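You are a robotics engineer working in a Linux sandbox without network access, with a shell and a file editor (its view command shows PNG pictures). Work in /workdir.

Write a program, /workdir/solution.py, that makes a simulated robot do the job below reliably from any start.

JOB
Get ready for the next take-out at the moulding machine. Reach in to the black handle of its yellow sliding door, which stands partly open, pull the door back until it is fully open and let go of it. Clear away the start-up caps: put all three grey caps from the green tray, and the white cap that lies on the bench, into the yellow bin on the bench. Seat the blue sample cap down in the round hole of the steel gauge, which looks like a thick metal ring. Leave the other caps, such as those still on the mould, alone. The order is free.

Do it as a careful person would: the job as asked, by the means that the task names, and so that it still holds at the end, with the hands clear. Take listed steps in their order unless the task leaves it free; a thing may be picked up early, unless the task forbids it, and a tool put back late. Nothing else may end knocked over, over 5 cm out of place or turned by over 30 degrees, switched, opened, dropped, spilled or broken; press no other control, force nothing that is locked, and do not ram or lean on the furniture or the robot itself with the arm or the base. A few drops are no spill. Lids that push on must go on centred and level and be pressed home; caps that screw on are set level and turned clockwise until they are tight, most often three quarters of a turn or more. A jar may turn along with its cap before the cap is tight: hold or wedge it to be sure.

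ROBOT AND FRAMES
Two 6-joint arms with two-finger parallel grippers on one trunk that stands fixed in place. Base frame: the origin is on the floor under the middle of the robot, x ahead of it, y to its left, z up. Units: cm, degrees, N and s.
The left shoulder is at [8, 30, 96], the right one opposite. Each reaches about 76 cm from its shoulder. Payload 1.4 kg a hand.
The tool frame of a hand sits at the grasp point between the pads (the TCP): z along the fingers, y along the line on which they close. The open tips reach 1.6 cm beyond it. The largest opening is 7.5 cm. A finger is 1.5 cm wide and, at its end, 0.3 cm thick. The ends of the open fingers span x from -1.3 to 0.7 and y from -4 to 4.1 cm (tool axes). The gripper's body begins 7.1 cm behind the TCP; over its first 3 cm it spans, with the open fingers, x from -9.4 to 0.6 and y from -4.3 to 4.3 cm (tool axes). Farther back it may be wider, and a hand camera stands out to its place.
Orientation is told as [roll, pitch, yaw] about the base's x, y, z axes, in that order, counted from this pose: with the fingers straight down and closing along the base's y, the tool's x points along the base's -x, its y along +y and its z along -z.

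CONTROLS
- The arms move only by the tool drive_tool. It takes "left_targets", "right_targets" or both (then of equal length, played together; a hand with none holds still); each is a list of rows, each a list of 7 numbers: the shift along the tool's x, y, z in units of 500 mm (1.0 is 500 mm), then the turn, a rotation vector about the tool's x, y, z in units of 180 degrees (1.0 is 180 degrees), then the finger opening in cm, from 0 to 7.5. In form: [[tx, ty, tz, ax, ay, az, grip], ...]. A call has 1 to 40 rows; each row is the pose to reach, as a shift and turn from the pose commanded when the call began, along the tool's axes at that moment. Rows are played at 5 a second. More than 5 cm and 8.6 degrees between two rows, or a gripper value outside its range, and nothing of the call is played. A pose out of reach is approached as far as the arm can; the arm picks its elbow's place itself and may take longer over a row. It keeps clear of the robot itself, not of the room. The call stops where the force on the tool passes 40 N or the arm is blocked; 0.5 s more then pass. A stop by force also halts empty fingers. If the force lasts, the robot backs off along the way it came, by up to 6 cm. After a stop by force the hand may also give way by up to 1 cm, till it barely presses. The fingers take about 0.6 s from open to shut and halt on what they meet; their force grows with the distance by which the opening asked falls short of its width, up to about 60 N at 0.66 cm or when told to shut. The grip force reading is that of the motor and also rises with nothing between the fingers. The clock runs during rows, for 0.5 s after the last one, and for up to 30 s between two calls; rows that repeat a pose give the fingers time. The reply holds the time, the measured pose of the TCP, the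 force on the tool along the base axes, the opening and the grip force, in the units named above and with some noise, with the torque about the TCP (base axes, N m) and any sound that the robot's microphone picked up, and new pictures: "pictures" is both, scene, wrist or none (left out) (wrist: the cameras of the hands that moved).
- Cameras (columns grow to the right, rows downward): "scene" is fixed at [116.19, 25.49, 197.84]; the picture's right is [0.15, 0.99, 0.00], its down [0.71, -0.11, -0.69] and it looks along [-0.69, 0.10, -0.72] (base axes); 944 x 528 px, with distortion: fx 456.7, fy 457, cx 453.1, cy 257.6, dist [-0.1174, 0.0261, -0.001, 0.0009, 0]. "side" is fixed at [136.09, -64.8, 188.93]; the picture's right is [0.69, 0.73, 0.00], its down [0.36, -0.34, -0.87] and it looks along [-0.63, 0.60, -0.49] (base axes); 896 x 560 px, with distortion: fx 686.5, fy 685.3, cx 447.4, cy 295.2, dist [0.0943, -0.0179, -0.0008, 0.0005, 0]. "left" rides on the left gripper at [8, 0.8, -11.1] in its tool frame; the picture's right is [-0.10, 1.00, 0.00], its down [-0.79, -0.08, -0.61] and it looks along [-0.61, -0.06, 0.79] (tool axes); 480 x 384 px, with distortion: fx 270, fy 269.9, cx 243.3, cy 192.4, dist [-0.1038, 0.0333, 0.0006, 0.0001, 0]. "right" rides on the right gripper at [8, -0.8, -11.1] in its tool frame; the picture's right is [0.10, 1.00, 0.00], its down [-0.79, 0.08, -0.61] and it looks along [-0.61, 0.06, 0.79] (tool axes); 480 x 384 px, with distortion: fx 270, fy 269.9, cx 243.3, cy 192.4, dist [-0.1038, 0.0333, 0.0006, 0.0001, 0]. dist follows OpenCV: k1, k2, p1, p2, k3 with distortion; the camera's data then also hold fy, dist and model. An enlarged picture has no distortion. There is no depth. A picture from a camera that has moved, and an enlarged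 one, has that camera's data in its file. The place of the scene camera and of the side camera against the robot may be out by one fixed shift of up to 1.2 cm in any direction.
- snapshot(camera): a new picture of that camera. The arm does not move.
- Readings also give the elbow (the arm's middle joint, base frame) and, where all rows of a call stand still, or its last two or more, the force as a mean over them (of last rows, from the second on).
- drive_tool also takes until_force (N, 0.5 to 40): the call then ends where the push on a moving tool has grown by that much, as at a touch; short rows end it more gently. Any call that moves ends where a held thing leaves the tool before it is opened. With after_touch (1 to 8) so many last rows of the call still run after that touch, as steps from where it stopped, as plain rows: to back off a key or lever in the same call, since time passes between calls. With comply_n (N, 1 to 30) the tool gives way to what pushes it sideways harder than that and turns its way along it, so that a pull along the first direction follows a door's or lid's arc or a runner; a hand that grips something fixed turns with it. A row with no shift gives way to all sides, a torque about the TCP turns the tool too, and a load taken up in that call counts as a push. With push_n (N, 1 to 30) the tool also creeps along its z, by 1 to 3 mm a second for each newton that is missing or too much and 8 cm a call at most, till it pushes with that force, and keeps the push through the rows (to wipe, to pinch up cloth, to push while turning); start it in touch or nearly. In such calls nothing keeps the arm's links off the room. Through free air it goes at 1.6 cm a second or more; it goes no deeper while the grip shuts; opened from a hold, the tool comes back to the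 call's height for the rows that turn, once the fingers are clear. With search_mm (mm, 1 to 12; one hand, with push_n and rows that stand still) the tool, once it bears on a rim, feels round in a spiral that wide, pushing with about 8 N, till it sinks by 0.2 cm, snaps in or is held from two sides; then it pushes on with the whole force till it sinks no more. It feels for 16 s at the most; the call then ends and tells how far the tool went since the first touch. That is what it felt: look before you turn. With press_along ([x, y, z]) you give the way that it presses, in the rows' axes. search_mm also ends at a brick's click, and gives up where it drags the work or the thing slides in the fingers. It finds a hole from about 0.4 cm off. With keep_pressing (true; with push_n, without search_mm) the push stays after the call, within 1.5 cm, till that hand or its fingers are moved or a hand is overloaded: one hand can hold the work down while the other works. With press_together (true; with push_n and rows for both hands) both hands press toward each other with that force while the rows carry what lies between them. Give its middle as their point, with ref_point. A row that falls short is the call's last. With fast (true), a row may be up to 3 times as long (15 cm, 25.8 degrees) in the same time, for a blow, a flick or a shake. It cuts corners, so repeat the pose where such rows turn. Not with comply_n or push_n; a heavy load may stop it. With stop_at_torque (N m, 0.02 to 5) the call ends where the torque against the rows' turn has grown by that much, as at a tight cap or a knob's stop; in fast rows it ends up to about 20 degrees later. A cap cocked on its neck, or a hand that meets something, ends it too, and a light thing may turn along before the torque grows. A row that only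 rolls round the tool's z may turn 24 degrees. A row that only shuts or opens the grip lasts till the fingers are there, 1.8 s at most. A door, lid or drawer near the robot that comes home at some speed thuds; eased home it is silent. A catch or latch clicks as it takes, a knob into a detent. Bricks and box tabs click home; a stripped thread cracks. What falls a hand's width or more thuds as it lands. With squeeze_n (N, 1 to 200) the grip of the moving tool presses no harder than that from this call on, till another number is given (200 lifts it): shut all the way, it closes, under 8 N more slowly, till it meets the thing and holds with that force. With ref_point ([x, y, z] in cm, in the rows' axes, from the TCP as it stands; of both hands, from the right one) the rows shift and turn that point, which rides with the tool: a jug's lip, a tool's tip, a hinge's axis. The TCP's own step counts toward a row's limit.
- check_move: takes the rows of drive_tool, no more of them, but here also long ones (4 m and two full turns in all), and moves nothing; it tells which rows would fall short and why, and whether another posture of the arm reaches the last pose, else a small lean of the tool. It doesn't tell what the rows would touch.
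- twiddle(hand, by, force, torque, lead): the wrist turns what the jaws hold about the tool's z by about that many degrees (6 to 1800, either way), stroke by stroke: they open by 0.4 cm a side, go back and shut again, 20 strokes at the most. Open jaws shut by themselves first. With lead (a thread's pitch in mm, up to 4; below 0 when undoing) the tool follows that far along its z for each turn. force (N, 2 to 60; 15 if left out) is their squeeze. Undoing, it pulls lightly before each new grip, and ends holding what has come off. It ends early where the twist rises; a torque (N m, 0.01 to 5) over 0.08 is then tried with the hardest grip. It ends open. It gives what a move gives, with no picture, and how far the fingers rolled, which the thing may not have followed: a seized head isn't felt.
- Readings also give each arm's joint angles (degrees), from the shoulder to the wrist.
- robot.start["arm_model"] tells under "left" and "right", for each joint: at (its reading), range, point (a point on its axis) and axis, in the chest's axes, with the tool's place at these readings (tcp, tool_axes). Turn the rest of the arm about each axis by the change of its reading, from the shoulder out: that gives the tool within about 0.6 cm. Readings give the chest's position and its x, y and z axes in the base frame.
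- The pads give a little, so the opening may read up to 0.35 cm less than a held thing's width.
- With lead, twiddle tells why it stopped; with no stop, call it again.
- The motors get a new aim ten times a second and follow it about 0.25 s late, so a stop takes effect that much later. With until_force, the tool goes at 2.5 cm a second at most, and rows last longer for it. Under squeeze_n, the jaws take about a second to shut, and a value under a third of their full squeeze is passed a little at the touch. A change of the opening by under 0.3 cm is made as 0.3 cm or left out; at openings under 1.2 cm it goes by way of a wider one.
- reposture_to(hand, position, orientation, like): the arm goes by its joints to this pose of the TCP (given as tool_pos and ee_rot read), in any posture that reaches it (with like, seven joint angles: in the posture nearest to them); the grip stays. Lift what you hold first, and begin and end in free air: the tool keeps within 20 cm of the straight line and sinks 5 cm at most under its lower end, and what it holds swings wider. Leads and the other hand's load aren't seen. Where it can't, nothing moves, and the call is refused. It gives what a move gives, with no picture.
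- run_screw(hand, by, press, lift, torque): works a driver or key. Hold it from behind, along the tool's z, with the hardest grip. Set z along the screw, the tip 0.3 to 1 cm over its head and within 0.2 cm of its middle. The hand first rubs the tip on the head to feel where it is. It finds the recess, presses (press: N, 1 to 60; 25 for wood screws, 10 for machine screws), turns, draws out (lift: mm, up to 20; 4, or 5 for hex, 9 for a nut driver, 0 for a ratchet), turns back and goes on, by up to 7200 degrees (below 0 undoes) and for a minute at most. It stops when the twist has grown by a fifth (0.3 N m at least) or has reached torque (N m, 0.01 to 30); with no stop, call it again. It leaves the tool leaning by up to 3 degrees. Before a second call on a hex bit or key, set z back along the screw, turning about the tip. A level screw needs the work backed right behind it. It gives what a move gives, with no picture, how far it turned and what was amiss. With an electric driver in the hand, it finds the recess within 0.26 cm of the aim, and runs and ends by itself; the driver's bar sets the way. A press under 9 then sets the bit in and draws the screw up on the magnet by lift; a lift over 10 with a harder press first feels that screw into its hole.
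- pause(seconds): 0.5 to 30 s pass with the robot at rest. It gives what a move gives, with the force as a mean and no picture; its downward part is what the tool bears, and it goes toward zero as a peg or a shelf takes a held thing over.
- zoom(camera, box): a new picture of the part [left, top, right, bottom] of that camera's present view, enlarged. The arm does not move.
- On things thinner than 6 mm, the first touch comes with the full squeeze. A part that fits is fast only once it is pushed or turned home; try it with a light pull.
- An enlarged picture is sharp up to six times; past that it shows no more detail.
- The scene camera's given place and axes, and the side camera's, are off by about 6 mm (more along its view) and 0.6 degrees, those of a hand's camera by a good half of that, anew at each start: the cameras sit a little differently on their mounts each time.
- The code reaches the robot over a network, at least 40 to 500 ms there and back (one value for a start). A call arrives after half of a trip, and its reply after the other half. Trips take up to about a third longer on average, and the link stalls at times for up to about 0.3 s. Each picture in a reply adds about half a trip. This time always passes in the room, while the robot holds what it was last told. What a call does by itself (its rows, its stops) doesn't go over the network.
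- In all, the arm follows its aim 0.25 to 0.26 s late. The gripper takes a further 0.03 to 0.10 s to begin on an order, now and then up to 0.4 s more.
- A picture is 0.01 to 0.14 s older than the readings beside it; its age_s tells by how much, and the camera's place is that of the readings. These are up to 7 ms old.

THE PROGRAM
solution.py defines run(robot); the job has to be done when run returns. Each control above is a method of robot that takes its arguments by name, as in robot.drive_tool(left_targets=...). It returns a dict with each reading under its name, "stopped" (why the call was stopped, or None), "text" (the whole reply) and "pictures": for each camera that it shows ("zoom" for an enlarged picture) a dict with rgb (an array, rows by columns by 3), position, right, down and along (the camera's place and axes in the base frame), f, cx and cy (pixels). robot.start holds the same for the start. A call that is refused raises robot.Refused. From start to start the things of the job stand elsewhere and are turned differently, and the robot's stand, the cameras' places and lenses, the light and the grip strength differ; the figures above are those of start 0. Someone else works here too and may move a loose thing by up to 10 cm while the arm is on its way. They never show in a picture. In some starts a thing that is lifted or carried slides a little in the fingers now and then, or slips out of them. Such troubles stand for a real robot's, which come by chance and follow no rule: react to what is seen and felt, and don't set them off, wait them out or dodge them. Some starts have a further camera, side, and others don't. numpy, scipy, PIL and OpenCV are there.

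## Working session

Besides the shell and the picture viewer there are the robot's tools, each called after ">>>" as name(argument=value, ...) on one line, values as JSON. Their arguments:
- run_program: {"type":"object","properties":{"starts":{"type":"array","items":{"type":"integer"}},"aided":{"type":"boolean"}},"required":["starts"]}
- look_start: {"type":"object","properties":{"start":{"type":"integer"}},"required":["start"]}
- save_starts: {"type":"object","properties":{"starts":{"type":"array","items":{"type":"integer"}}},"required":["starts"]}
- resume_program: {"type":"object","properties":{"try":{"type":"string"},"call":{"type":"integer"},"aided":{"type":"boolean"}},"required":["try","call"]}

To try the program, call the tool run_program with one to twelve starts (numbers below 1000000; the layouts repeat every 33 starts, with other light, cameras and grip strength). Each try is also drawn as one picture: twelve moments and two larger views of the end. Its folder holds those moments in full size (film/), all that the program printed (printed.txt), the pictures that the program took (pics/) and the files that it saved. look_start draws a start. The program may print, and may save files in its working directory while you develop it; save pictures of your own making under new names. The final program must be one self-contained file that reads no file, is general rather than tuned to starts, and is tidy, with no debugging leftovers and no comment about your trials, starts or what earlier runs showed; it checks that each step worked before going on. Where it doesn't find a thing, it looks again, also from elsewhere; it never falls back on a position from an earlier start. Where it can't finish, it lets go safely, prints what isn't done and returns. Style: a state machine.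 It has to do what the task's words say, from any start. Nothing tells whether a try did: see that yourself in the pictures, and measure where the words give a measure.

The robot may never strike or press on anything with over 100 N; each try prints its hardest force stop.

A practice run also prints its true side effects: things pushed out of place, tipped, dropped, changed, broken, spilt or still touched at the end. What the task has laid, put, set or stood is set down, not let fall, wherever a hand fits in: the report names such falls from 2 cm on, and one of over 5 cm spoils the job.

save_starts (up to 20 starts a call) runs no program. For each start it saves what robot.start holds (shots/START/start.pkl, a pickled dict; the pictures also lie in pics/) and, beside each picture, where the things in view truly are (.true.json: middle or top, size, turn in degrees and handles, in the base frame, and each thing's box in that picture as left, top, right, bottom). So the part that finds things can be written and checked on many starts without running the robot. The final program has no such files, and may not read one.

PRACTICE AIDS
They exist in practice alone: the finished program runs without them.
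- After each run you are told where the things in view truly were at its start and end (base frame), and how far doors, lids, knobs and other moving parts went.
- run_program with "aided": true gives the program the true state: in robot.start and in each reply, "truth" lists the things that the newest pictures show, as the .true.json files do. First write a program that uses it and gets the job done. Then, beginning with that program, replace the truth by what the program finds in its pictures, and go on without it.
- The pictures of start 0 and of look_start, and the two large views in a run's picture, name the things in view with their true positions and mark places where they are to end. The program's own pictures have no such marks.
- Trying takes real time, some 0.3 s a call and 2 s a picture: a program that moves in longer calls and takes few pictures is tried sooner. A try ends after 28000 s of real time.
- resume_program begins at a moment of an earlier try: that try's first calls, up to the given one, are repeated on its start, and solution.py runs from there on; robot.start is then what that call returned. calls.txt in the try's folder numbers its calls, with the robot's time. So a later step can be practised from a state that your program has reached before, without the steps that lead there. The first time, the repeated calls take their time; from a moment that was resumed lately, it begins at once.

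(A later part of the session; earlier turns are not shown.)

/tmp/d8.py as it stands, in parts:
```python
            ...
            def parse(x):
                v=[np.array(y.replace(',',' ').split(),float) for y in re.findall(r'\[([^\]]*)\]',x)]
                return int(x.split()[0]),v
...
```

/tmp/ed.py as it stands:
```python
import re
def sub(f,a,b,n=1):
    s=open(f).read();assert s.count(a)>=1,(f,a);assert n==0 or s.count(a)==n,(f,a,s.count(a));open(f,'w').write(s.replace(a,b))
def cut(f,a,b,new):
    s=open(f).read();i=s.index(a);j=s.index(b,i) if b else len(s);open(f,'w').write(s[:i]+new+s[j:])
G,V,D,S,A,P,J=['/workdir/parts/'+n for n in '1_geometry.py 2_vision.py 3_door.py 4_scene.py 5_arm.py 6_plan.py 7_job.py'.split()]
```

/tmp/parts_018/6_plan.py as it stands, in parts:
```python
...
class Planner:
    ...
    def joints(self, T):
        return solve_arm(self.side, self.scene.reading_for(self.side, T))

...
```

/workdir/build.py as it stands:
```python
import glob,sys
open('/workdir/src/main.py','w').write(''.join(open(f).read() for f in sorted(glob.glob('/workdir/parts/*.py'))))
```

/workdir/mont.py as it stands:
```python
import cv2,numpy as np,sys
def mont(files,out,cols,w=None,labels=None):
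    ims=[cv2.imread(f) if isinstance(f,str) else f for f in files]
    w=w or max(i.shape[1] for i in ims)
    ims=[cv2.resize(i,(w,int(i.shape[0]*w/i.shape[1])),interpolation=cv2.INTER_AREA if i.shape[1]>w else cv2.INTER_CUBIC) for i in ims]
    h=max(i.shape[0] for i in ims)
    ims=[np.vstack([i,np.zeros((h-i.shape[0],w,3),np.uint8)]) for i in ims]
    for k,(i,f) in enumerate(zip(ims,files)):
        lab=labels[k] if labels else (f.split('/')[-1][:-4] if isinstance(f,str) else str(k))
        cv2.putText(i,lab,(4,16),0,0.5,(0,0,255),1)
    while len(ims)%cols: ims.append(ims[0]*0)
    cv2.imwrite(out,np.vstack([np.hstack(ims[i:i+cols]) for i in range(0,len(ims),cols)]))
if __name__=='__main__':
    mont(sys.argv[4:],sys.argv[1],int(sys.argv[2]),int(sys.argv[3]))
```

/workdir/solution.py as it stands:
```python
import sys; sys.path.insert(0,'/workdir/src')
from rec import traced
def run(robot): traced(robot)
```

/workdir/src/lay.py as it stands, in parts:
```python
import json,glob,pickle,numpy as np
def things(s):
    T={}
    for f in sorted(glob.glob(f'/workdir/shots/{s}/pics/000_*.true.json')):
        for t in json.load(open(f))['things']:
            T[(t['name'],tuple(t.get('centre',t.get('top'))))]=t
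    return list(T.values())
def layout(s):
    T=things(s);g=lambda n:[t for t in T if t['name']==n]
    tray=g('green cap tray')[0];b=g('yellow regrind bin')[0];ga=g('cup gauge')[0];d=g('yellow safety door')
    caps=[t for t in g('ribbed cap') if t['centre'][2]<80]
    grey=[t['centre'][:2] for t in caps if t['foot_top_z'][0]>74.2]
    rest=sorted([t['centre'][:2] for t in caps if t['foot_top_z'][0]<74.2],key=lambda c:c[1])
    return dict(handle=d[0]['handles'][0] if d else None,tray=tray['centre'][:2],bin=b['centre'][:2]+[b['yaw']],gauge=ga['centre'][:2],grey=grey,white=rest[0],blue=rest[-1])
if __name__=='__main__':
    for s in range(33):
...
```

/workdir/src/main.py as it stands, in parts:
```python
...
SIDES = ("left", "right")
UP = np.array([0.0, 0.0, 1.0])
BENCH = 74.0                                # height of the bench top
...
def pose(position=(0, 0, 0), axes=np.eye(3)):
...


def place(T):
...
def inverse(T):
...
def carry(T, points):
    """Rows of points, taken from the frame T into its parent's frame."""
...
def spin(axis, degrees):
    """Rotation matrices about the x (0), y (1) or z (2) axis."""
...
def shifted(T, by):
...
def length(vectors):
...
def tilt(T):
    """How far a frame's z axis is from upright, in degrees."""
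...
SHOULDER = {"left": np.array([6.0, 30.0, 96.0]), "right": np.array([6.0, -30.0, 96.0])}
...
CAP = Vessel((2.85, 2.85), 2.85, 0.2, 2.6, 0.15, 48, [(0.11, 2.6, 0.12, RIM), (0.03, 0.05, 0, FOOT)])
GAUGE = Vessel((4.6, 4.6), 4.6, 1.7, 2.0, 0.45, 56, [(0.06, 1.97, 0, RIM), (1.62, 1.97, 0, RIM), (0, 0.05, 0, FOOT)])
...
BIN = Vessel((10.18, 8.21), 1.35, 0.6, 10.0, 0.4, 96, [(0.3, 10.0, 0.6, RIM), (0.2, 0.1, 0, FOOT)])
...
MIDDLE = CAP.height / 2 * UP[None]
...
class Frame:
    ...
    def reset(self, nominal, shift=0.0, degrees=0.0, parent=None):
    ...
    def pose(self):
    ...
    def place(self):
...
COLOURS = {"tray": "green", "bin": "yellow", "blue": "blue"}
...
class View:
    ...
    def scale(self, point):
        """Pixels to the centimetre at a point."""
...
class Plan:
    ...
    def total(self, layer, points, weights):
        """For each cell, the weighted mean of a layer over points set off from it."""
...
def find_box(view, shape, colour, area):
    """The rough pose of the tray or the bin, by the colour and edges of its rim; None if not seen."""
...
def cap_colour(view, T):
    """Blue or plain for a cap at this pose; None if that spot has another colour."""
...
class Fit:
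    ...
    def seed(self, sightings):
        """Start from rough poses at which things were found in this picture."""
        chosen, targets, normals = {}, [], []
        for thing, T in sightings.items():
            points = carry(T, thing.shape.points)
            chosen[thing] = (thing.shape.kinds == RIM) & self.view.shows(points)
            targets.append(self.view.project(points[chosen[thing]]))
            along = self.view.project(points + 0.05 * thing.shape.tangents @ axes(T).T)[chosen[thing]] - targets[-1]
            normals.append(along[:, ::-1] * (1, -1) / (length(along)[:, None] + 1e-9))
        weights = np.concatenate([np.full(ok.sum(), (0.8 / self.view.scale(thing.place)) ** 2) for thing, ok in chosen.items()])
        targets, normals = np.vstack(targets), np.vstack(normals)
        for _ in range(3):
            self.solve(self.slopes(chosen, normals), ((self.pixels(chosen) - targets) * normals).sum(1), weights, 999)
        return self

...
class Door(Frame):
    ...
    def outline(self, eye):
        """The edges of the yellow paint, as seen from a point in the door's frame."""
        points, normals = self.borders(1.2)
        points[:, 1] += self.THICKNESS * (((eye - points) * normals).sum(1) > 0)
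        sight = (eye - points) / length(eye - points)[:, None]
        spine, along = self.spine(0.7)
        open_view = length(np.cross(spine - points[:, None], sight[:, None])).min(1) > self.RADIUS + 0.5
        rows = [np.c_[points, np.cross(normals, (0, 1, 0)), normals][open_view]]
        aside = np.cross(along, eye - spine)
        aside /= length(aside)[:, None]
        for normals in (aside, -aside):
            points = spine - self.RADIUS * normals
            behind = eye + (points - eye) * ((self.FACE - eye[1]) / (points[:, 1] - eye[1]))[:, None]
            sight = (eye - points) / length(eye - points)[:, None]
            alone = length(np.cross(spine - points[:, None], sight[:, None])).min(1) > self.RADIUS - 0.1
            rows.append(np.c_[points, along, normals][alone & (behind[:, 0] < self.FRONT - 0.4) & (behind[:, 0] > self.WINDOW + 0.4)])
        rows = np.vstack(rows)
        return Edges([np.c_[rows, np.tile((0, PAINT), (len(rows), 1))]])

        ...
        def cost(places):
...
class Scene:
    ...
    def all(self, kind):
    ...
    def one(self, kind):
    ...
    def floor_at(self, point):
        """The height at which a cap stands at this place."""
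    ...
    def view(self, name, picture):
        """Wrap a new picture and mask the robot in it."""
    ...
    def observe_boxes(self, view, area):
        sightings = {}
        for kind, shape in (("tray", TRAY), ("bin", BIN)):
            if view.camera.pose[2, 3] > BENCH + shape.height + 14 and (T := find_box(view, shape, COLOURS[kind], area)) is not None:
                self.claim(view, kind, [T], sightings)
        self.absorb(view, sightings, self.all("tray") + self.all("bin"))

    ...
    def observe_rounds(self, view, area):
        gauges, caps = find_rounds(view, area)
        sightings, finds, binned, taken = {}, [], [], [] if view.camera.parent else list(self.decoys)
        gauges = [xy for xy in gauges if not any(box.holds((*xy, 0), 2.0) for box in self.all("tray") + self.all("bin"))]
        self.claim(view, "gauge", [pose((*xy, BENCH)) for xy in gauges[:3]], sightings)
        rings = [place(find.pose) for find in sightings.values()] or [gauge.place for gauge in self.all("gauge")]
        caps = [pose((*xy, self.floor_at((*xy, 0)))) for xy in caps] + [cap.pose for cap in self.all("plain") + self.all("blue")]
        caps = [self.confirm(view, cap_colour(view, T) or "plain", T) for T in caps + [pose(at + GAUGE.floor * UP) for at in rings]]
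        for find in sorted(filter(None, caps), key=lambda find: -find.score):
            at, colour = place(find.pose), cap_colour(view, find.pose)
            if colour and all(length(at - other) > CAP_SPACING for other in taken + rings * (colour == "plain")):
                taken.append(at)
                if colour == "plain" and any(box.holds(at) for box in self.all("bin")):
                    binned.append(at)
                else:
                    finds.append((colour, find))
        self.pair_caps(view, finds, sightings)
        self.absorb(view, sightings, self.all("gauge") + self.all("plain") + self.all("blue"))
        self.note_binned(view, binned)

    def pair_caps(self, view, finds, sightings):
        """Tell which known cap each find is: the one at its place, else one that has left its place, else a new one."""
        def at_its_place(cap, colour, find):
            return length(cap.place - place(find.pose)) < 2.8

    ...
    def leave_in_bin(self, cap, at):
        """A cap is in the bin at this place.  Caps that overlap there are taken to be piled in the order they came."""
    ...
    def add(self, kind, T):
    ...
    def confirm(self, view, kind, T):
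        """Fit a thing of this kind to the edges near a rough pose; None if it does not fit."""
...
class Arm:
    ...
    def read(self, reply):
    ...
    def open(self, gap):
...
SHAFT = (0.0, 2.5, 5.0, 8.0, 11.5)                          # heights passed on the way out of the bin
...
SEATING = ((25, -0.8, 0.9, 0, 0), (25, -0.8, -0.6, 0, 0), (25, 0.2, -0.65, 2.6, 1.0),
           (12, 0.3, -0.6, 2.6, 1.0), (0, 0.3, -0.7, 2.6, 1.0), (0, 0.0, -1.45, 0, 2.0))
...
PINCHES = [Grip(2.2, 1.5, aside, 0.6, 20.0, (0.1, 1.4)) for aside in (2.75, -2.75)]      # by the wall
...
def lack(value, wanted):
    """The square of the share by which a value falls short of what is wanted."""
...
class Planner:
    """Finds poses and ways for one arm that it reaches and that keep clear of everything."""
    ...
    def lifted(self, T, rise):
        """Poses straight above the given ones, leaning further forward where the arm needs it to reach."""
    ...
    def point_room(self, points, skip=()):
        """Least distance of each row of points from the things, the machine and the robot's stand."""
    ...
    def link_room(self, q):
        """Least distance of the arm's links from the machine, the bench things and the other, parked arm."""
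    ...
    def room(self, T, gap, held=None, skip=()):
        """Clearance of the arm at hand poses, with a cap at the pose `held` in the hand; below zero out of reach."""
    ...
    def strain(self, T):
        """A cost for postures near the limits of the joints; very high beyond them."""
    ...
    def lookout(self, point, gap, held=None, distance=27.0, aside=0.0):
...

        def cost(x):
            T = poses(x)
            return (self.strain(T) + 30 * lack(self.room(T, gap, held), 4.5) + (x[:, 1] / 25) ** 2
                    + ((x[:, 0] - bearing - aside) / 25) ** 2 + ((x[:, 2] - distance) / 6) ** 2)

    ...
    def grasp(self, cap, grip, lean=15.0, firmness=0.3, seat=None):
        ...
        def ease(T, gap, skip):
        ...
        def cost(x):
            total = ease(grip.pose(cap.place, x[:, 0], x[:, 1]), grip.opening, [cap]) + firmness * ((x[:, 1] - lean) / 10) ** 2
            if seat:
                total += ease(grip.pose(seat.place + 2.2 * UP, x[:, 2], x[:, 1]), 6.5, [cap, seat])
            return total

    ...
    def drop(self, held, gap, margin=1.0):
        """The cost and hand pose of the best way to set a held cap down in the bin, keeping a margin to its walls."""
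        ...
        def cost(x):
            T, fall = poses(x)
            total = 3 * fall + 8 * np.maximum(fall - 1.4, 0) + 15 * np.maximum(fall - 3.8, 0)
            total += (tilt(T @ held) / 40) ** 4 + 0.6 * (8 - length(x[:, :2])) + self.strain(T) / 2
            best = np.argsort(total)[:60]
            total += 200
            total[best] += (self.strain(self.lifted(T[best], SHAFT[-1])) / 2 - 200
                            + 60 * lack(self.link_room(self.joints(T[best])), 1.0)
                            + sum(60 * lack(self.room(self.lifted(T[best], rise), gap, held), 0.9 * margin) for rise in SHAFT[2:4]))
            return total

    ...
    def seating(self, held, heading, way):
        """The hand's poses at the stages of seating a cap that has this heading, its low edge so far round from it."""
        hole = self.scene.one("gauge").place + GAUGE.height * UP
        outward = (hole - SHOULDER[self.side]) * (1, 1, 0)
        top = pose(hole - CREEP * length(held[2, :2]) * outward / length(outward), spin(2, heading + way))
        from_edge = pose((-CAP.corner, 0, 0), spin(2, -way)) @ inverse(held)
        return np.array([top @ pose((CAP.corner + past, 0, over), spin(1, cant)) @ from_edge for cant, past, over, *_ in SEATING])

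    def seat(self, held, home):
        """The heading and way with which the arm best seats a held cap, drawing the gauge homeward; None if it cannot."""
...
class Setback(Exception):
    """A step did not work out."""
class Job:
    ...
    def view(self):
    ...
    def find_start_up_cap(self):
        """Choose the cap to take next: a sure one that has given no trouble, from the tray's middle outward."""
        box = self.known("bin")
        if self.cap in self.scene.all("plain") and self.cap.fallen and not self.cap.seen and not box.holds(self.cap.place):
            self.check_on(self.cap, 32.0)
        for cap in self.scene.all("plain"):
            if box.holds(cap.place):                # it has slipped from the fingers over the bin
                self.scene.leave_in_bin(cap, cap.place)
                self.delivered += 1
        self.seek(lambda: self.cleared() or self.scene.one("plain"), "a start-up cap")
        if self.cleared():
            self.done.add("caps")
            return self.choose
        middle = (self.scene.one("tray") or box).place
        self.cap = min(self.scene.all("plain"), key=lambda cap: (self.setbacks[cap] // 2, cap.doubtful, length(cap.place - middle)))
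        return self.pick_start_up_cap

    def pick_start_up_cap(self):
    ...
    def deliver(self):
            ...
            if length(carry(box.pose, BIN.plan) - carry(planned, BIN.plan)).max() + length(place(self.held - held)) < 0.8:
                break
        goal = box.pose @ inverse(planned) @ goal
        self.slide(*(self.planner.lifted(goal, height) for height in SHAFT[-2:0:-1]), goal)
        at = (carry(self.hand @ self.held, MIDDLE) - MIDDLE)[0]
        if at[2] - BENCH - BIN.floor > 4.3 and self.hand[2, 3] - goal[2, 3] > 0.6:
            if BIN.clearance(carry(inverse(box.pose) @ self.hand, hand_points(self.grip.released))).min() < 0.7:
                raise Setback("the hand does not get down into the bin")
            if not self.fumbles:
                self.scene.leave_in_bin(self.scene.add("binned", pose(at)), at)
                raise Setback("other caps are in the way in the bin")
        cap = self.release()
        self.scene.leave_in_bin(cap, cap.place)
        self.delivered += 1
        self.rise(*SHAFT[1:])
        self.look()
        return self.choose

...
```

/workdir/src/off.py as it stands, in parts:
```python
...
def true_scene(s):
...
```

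```bash
cd /workdir; export OMP_NUM_THREADS=1 OPENBLAS_NUM_THREADS=1; ls shots | tr '\n' ' '; echo; python3 /tmp/q5.py 22 9 2; grep -n "def true_scene" -A25 src/off.py; grep release runs/029_start220/trace.txt; python3 - <<'E'
import sys;sys.path.insert(0,'/workdir/src')
from off import *
for s in range(33):
    sc=true_scene(s);b=sc.one('bin');print(s,np.round(b.place[:2],1),round(np.degrees(np.arctan2(b.pose[1,0],b.pose[0,0]))),round(min(length((b.place-SHOULDER[h])[:2]) for h in SIDES),1),end=' | ')
E
```

```text
0 1 10 11 12 13 14 15 16 17 18 19 2 20 21 22 23 24 25 26 27 28 29 3 30 31 32 4 5 6 7 8 9 
22 25 
   l-1 c34 d32 l35>60 fall 3.4 at [ 0.7  2.9  0.4]
   l-1 c33 d32 l37>60 fall 3.4 at [ 0.8  2.8  3. ]
   l-1 c43 d43 l12>10 fall 4.1 at [ 6.   2.8  0.4]
   l-1 c43 d43 l14>10 fall 4.1 at [ 6.   2.7  3. ]
9 12 
   l+1 c50 d2938 l39>32 fall 98.3 at [ 6.4  4.5  0.4]
   r+1 c21 d20 l42>47 fall 2.3 at [-2.9 -0.4  0.4]
   r+1 c30 d26 l49>57 fall 3.2 at [-5.8  1.2  3. ]
   r+1 c29 d29 l37>59 fall 3.2 at [ 2.9 -0.   0.4]
2 41 
   r+1 c14 d11 l46>38 fall 1.5 at [ 1.4  2.   0.4]
   r+1 c21 d21 l27>9 fall 2.0 at [-4.  -0.   0.4]
   r+1 c21 d21 l39>47 fall 2.5 at [ 2.2 -3.8  0.4]
   r-1 c23 d23 l37>44 fall 2.8 at [ 2.7  3.9  3. ]
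23:def true_scene(s):
24-    st=start(s);arms=arms_of(st);sc=Scene(st,arms);L=layout(s)
25-    for h in SIDES: arms[h].joints=PARK[h];arms[h].pose=tool_pose(h,PARK[h])
26-    sc.door.reset(pose(L['handle']))
27-    sc.add('tray',pose((*L['tray'],74)));sc.add('bin',pose((*L['bin'][:2],74),spin(2,L['bin'][2])));sc.add('gauge',pose((*L['gauge'],74)))
28-    sc.add('blue',pose((*L['blue'],74)))
29-    for c in L['grey']+[L['white']]: sc.add('plain',pose((*c,74)))
30-    for t in sc.things:t.witnesses={1,2}
31-    return sc
32-def replay(run,upto=9999,each=None):
33-    """feeds the pictures of a recorded run to a new scene; each(n,cam,view,sc,reply) after every look"""
34-    log=load(run);st=log[0][2];arms=arms_of(st);sc=Scene(st,arms)
35-    for cam,p in sorted(st['pictures'].items(),key=lambda i:i[0] in SIDES):
36-        v=sc.view(cam,p);sc.observe(v)
37-    hs=None
38-    for n,(name,kw,r) in enumerate(log):
39-        if n==0: continue
40-        if n>upto: break
41-        h=next((s for s in SIDES if s+'_targets' in kw),kw.get('hand'))
42-        if h and 'left_tool_pos' in r:
43-            arms[h].read(r);g=arms[h].gap;H=sc.hands[h].pose
44-            if name=='drive_tool':
45-                cmd=kw[h+'_targets'][-1][6]
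46-                if sc.held and h==hs and cmd>0:
47-                    c=sc.let_go(h);b=sc.one('bin')
48-                    if b and b.holds(c.place) and c.kind=='plain': sc.leave_in_bin(c,c.place)
 17    57    release left [74.17  6.34 81.02] [-17, 61, 9] gap 0.3 cap z 79.75 tilt 35
 33   102    release left [74.36  6.69 80.34] [-17, 60, 10] gap 0.29 cap z 78.80 tilt 30
 50   149    release left [70.2   5.01 83.02] [68, 10, -41] gap 0.27 cap z 80.05 tilt 40
 65   198    release left [74.97  8.15 80.8 ] [-25, 61, 1] gap 0.34 cap z 79.76 tilt 23
 85   249    release left [59.51 50.92 77.96] [35, 32, 0] gap 5.64 cap z 76.08 tilt 1
0 [62.6 -1.3] 0 63.5 | 1 [60.9 -8.5] 60 59.0 | 2 [ 73.5 -14.5] 171 69.3 | 3 [ 58.3   9.1] 6 56.3 | 4 [ 65.8   3.2] -139 65.5 | 5 [58.1 -1.7] -23 59.3 | 6 [62.8 -3.7] -110 62.6 | 7 [ 57.4   6.3] 93 56.6 | 8 [ 60.7   4.9] 19 60.2 | 9 [ 76.3 -20.8] -55 70.9 | 10 [ 59.8   6.3] 0 58.8 | 11 [ 56.1   0.7] 2 58.0 | 12 [ 67.5   0.8] 171 68.1 | 13 [ 53.9 -12.8] -148 50.9 | 14 [58.4 -7.2] -146 57.1 | 15 [61.8 -3.3] 36 61.9 | 16 [58.  -4.9] 0 57.7 | 17 [ 63.  -15.8] 0 58.7 | 18 [62.9 -3.1] 60 62.9 | 19 [ 64.3   3.2] -132 64.2 | 20 [58.  -0.6] 0 59.7 | 21 [58.  -0.1] 0 60.0 | 22 [ 75.8   6.1] 152 73.8 | 23 [ 60.1   4.5] -81 59.8 | 24 [ 57.6   8.9] 179 55.7 | 25 [ 74.9 -23.4] 8 69.2 | 26 [ 59.    5.4] 87 58.4 | 27 [59.9 -0.3] 160 61.5 | 28 [64.8 -5.4] 3 63.7 | 29 [73.6 -7.1] -4 71.4 | 30 [ 61.5   2.9] -165 61.8 | 31 [ 63.6   6.3] 19 62.3 | 32 [63.  -1.3] 0 63.8 | 
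```

```bash
cd /workdir; export OMP_NUM_THREADS=1 OPENBLAS_NUM_THREADS=1; cat > /tmp/e2.py <<'E'
import sys;sys.path.insert(0,'/workdir/src')
from off import *
for s in map(int,sys.argv[1:]):
    sc=true_scene(s);box=sc.one('bin');T0=box.pose.copy()
    side=min(SIDES,key=lambda h:length(box.place-SHOULDER[h]))
    way=(SHOULDER[side]-box.place)*(1,1,0);way/=length(way)
    print(s,side,'tray',sc.one('tray').place[:2])
    for d in (-3,-1.5,0,1.5,3,4):
        box.reset(shifted(T0,d*way));o=[]
        P=Planner(sc,side)
        for l in (15,38):
            best=[]
            for grip in PINCHES:
                held=inverse(grip.pose(np.zeros(3),0,l));c,T=P.drop(held,grip.released);best.append((c,carry(T@held,MIDDLE)[0,2]-75.7,tilt(T@held)))
            o.append('l%d c%.0f fall %.1f tilt %.0f'%(l,*min(best)))
        print('  ',d,o,'room %.1f'%P.point_room(carry(box.pose,BIN.plan+UP)[None],[box])[0],flush=True)
E
python3 /tmp/e2.py 22 29 9
```

```text
22 left tray [ 57.4  32. ]
   -3 ['l15 c62 fall 4.8 tilt 49', 'l38 c65 fall 4.8 tilt 54'] room 5.0
   -1.5 ['l15 c52 fall 4.4 tilt 45', 'l38 c55 fall 4.5 tilt 51'] room 4.4
   0 ['l15 c35 fall 3.5 tilt 46', 'l38 c32 fall 3.4 tilt 23'] room 3.6
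   1.5 ['l15 c28 fall 3.2 tilt 40', 'l38 c27 fall 3.2 tilt 18'] room 3.1
   3 ['l15 c16 fall 1.9 tilt 49', 'l38 c16 fall 1.9 tilt 45'] room 2.6
   4 ['l15 c14 fall 1.8 tilt 44', 'l38 c13 fall 1.7 tilt 12'] room 2.3
29 right tray [ 72.   14.9]
   -3 ['l15 c38 fall 3.7 tilt 46', 'l38 c34 fall 3.5 tilt 27'] room 1.5
   -1.5 ['l15 c29 fall 3.2 tilt 42', 'l38 c28 fall 3.2 tilt 21'] room 2.0
   0 ['l15 c17 fall 1.9 tilt 47', 'l38 c17 fall 1.9 tilt 41'] room 2.4
   1.5 ['l15 c12 fall 1.5 tilt 32', 'l38 c10 fall 1.4 tilt 26'] room 2.9
   3 ['l15 c8 fall 1.4 tilt 27', 'l38 c7 fall 1.0 tilt 16'] room 3.4
   4 ['l15 c7 fall 1.3 tilt 24', 'l38 c6 fall 0.9 tilt 14'] room 3.7
9 right tray [ 70.2   7. ]
   -3 ['l15 c37 fall 3.7 tilt 50', 'l38 c33 fall 3.4 tilt 32'] room 4.1
   -1.5 ['l15 c29 fall 3.2 tilt 46', 'l38 c27 fall 3.2 tilt 24'] room 4.3
   0 ['l15 c19 fall 2.2 tilt 48', 'l38 c19 fall 2.2 tilt 43'] room 4.5
   1.5 ['l15 c12 fall 1.6 tilt 34', 'l38 c11 fall 1.6 tilt 19'] room 4.1
   3 ['l15 c8 fall 1.4 tilt 29', 'l38 c7 fall 1.2 tilt 16'] room 2.8
   4 ['l15 c7 fall 1.4 tilt 27', 'l38 c5 fall 0.8 tilt 13'] room 1.9
```

View /workdir/runs/029_start220/pics/000_scene.png

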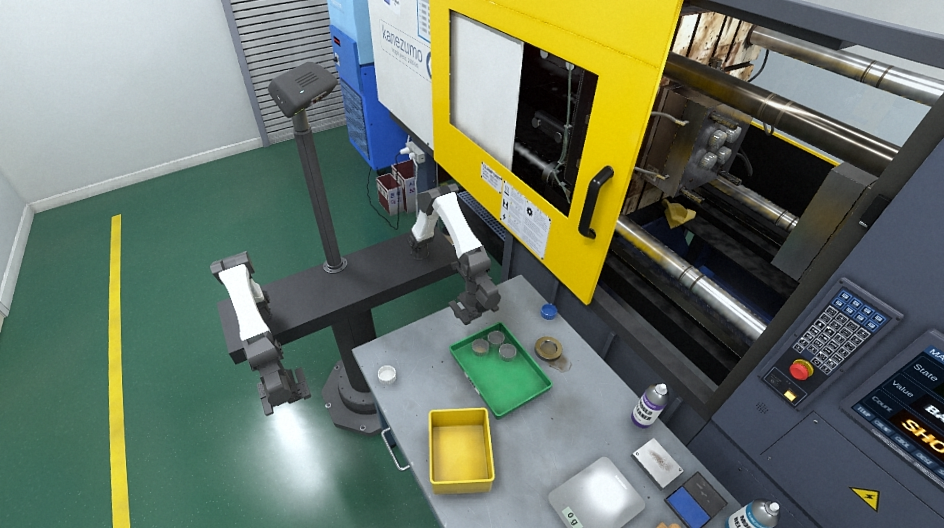

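```bash
cd /workdir; cp -r parts /tmp/parts_before_tidy; python3 - <<'E'
import sys;sys.path.insert(0,'/tmp')
from ed import *
sub(V,'''        weights = np.concatenate([np.full(ok.sum(), (0.8 / self.view.scale(thing.place)) ** 2) for thing, ok in chosen.items()])
''','''        weights = np.concatenate([np.full(ok.sum(), (0.8 / self.view.scale(thing.place)) ** 2)
                                  for thing, ok in chosen.items()])
''')
sub(D,'''            rows.append(np.c_[points, along, normals][alone & (behind[:, 0] < self.FRONT - 0.4) & (behind[:, 0] > self.WINDOW + 0.4)])
''','''            on_paint = (behind[:, 0] < self.FRONT - 0.4) & (behind[:, 0] > self.WINDOW + 0.4)
            rows.append(np.c_[points, along, normals][alone & on_paint])
''')
sub(S,'''            if view.camera.pose[2, 3] > BENCH + shape.height + 14 and (T := find_box(view, shape, COLOURS[kind], area)) is not None:
''','''            high_enough = view.camera.pose[2, 3] > BENCH + shape.height + 14
            if high_enough and (T := find_box(view, shape, COLOURS[kind], area)) is not None:
''')
sub(S,'''        caps = [pose((*xy, self.floor_at((*xy, 0)))) for xy in caps] + [cap.pose for cap in self.all("plain") + self.all("blue")]
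        caps = [self.confirm(view, cap_colour(view, T) or "plain", T) for T in caps + [pose(at + GAUGE.floor * UP) for at in rings]]
''','''        guesses = [pose((*xy, self.floor_at((*xy, 0)))) for xy in caps]
        guesses += [cap.pose for cap in self.all("plain") + self.all("blue")] + [pose(at + GAUGE.floor * UP) for at in rings]
        caps = [self.confirm(view, cap_colour(view, T) or "plain", T) for T in guesses]
''')
sub(S,"def at_its_place(cap, colour, find):","def at_its_place(cap, _, find):")
sub(P,'''            total = ease(grip.pose(cap.place, x[:, 0], x[:, 1]), grip.opening, [cap]) + firmness * ((x[:, 1] - lean) / 10) ** 2
''','''            total = ease(grip.pose(cap.place, x[:, 0], x[:, 1]), grip.opening, [cap])
            total += firmness * ((x[:, 1] - lean) / 10) ** 2
''')
sub(P,'''            total[best] += (self.strain(self.lifted(T[best], SHAFT[-1])) / 2 - 200
                            + 60 * lack(self.link_room(self.joints(T[best])), 1.0)
                            + sum(60 * lack(self.room(self.lifted(T[best], rise), gap, held), 0.9 * margin) for rise in SHAFT[2:4]))
''','''            total[best] += self.strain(self.lifted(T[best], SHAFT[-1])) / 2 - 200
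            total[best] += 60 * lack(self.link_room(self.joints(T[best])), 1.0)
            for rise in SHAFT[2:4]:
                total[best] += 60 * lack(self.room(self.lifted(T[best], rise), gap, held), 0.9 * margin)
''')
sub(P,'''        return np.array([top @ pose((CAP.corner + past, 0, over), spin(1, cant)) @ from_edge for cant, past, over, *_ in SEATING])
''','''        return np.array([top @ pose((CAP.corner + past, 0, over), spin(1, cant)) @ from_edge
                         for cant, past, over, *_ in SEATING])
''')
sub(J,'''        self.cap = min(self.scene.all("plain"), key=lambda cap: (self.setbacks[cap] // 2, cap.doubtful, length(cap.place - middle)))
''','''        self.cap = min(self.scene.all("plain"),
                       key=lambda cap: (self.setbacks[cap] // 2, cap.doubtful, length(cap.place - middle)))
''')
sub(J,'''            if not self.fumbles:
                self.scene.leave_in_bin(self.scene.add("binned", pose(at)), at)
                raise Setback("other caps are in the way in the bin")
''','''            if not self.fumbles:                    # other caps may be piled there: keep off that spot
                self.scene.leave_in_bin(self.scene.add("binned", pose(at)), at)
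                raise Setback("the cap does not get down into the bin")
''')
sub(J,'''        def cost(x):
''','''        def cost(x):
''',0) if False else None
E
python3 build.py; python3 -c "import ast;ast.parse(open('src/main.py').read())"; cp src/main.py solution.py; export OMP_NUM_THREADS=1 OPENBLAS_NUM_THREADS=1; python3 /tmp/q5.py 29; grep -nE "truth|open\(|pickle|import " solution.py; grep -n "#" solution.py | grep -v "# ---" | cut -c1-170
```

```text
29 26 
   l+1 c50 d66 l39>10 fall 4.9 at [-5.5  3.2  0.4]
   l+1 c50 d65 l38>10 fall 4.8 at [-5.5  3.4  3. ]
   l+1 c50 d83 l38>56 fall 5.7 at [-4.8  4.   5.6]
   r+1 c17 d17 l37>32 fall 1.9 at [-0.  -3.4  0.4]
12:from collections import Counter
13:from functools import lru_cache
14:from itertools import combinations, product
15:from typing import NamedTuple
17:import cv2
18:import numpy as np
19:from scipy.spatial import ConvexHull
20:from scipy.spatial.transform import Rotation
1222:    def open(self, gap):
1730:        self.arm.open(self.grip.released)
1764:            self.arm.open(min(self.arm.gap + 1.5, WIDEST))
2036:        self.arm.open(WIDEST)
2094:            self.arm.open(HANDLE_OPENING)
24:BENCH = 74.0                                # height of the bench top
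25:WORK_AREA = (22.0, 88.0, -40.0, 72.0)       # x and y limits of where things are sought
324:    OFFSETS = np.array([0.5, 0.7, 0.5, 2.5, 1.3, 1.3])      # usual sizes in degrees
373:        self.lost = False       # a camera should have seen it at its place, and did not
374:        self.seen = False       # the newest picture showed it
375:        self.fallen = False     # it slipped from a hand, and may lie either way up
376:        self.witnesses = set()  # the cameras that have seen it
734:    HEIGHT = 122.2                                      # of the bar's middle above the floor
735:    FACE, FRONT, WINDOW = 5.1, 6.3, -10.8               # y of the yellow face; x of its front edge and of the window
736:    BOTTOM, SILL, LINTEL = -39.6, -13.0, 35.6           # z of the door's lower edge and of the window's edges
740:    WALL = 3.0                                          # y beyond which everything counts as machine
837:GOOD_FIT, SURE_FIT = 0.58, 0.7          # enough to follow a thing, and enough to believe in a new one
838:CAP_SPACING = 4.8                       # two caps that seem closer than this do not stand side by side
866:        self.decoys = []        # places where a close look has shown no cap, whatever the fixed cameras see there
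1007:                if colour == "blue":            # glare can hide the blue, but nothing feigns it
1138:FRICTION_LAG = np.array([0.15, 0.65, 0.48, 0.25, 0.35, 0.27])     # degrees by which each joint trails its aim
1139:STIFFNESS = np.array([80.0, 80.0, 80.0, 11.0, 11.0, 11.0])        # of each joint, in N m per radian
1231:FAR = 5.0                                                   # clearances are not told apart beyond this
1232:STAND = (18.5, 44.0, 89.5)                                  # how far the robot's own stand reaches in x, y and z
1233:PAD = np.array([0.0, 0.0, 0.8])                             # the point between the pads that takes hold of a cap
1234:SHAFT = (0.0, 2.5, 5.0, 8.0, 11.5)                          # heights passed on the way out of the bin
1235:PARK = {"left": np.array([0.0, -10, 80, 60, 0, 0]), "right": np.array([-50.0, -10, 80, 60, 0, 0])}     # joint angles
1236:RAISED = np.array([0.0, 85, 50, 0, 0])                      # the other joints' angles for a swing over everything
1237:HANDLE_OPENING, HANDLE_GAPS = 6.0, (1.7, 4.0)               # of the fingers, before and when they hold the handle
1238:DOOR_TRAVEL = 36.0                                          # the pull for which the arm's reach is planned
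1240:# The cap enters the gauge canted, low edge first.  That edge draws the gauge along a little, which centres the two,
1241:# while the cap is turned level.  Each stage: the cant, how far the edge is past the bore's wall and over the gauge's
1242:# top, and the forces with which it presses against the wall and downward.
1245:CREEP = 0.65        # a leaning hand creeps outward as it presses down, by this much times the sine of its lean
1250:    opening: float      # before taking hold
1251:    released: float     # the opening that lets go
1252:    aside: float        # of the cap's middle from the pads, along the closing line
1253:    depth: float        # of the pads below the cap's rim
1255:    gaps: tuple         # the readings between which the fingers hold the cap
1263:PINCHES = [Grip(2.2, 1.5, aside, 0.6, 20.0, (0.1, 1.4)) for aside in (2.75, -2.75)]      # by the wall
1264:CLASP = Grip(WIDEST, 6.5, 0.0, 0.6, 20.0, (4.8, 6.2))                                     # round the outside
1265:HIGH_CLASP = CLASP._replace(released=7.2, depth=0.1, squeeze=28.0)                        # leaves the lower part free
1438:            fall -= np.clip(fall - 3.2, 0, 0.7)                 # rather brush the rim than let the cap fall far
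1558:PATIENCE = 12                           # setbacks after which a task is given up
1580:        self.fumbles = 0                # setbacks since the cap in the hand was taken
1810:            if box.holds(cap.place):                # it has slipped from the fingers over the bin
1926:            if not self.fumbles:                    # other caps may be piled there: keep off that spot
```

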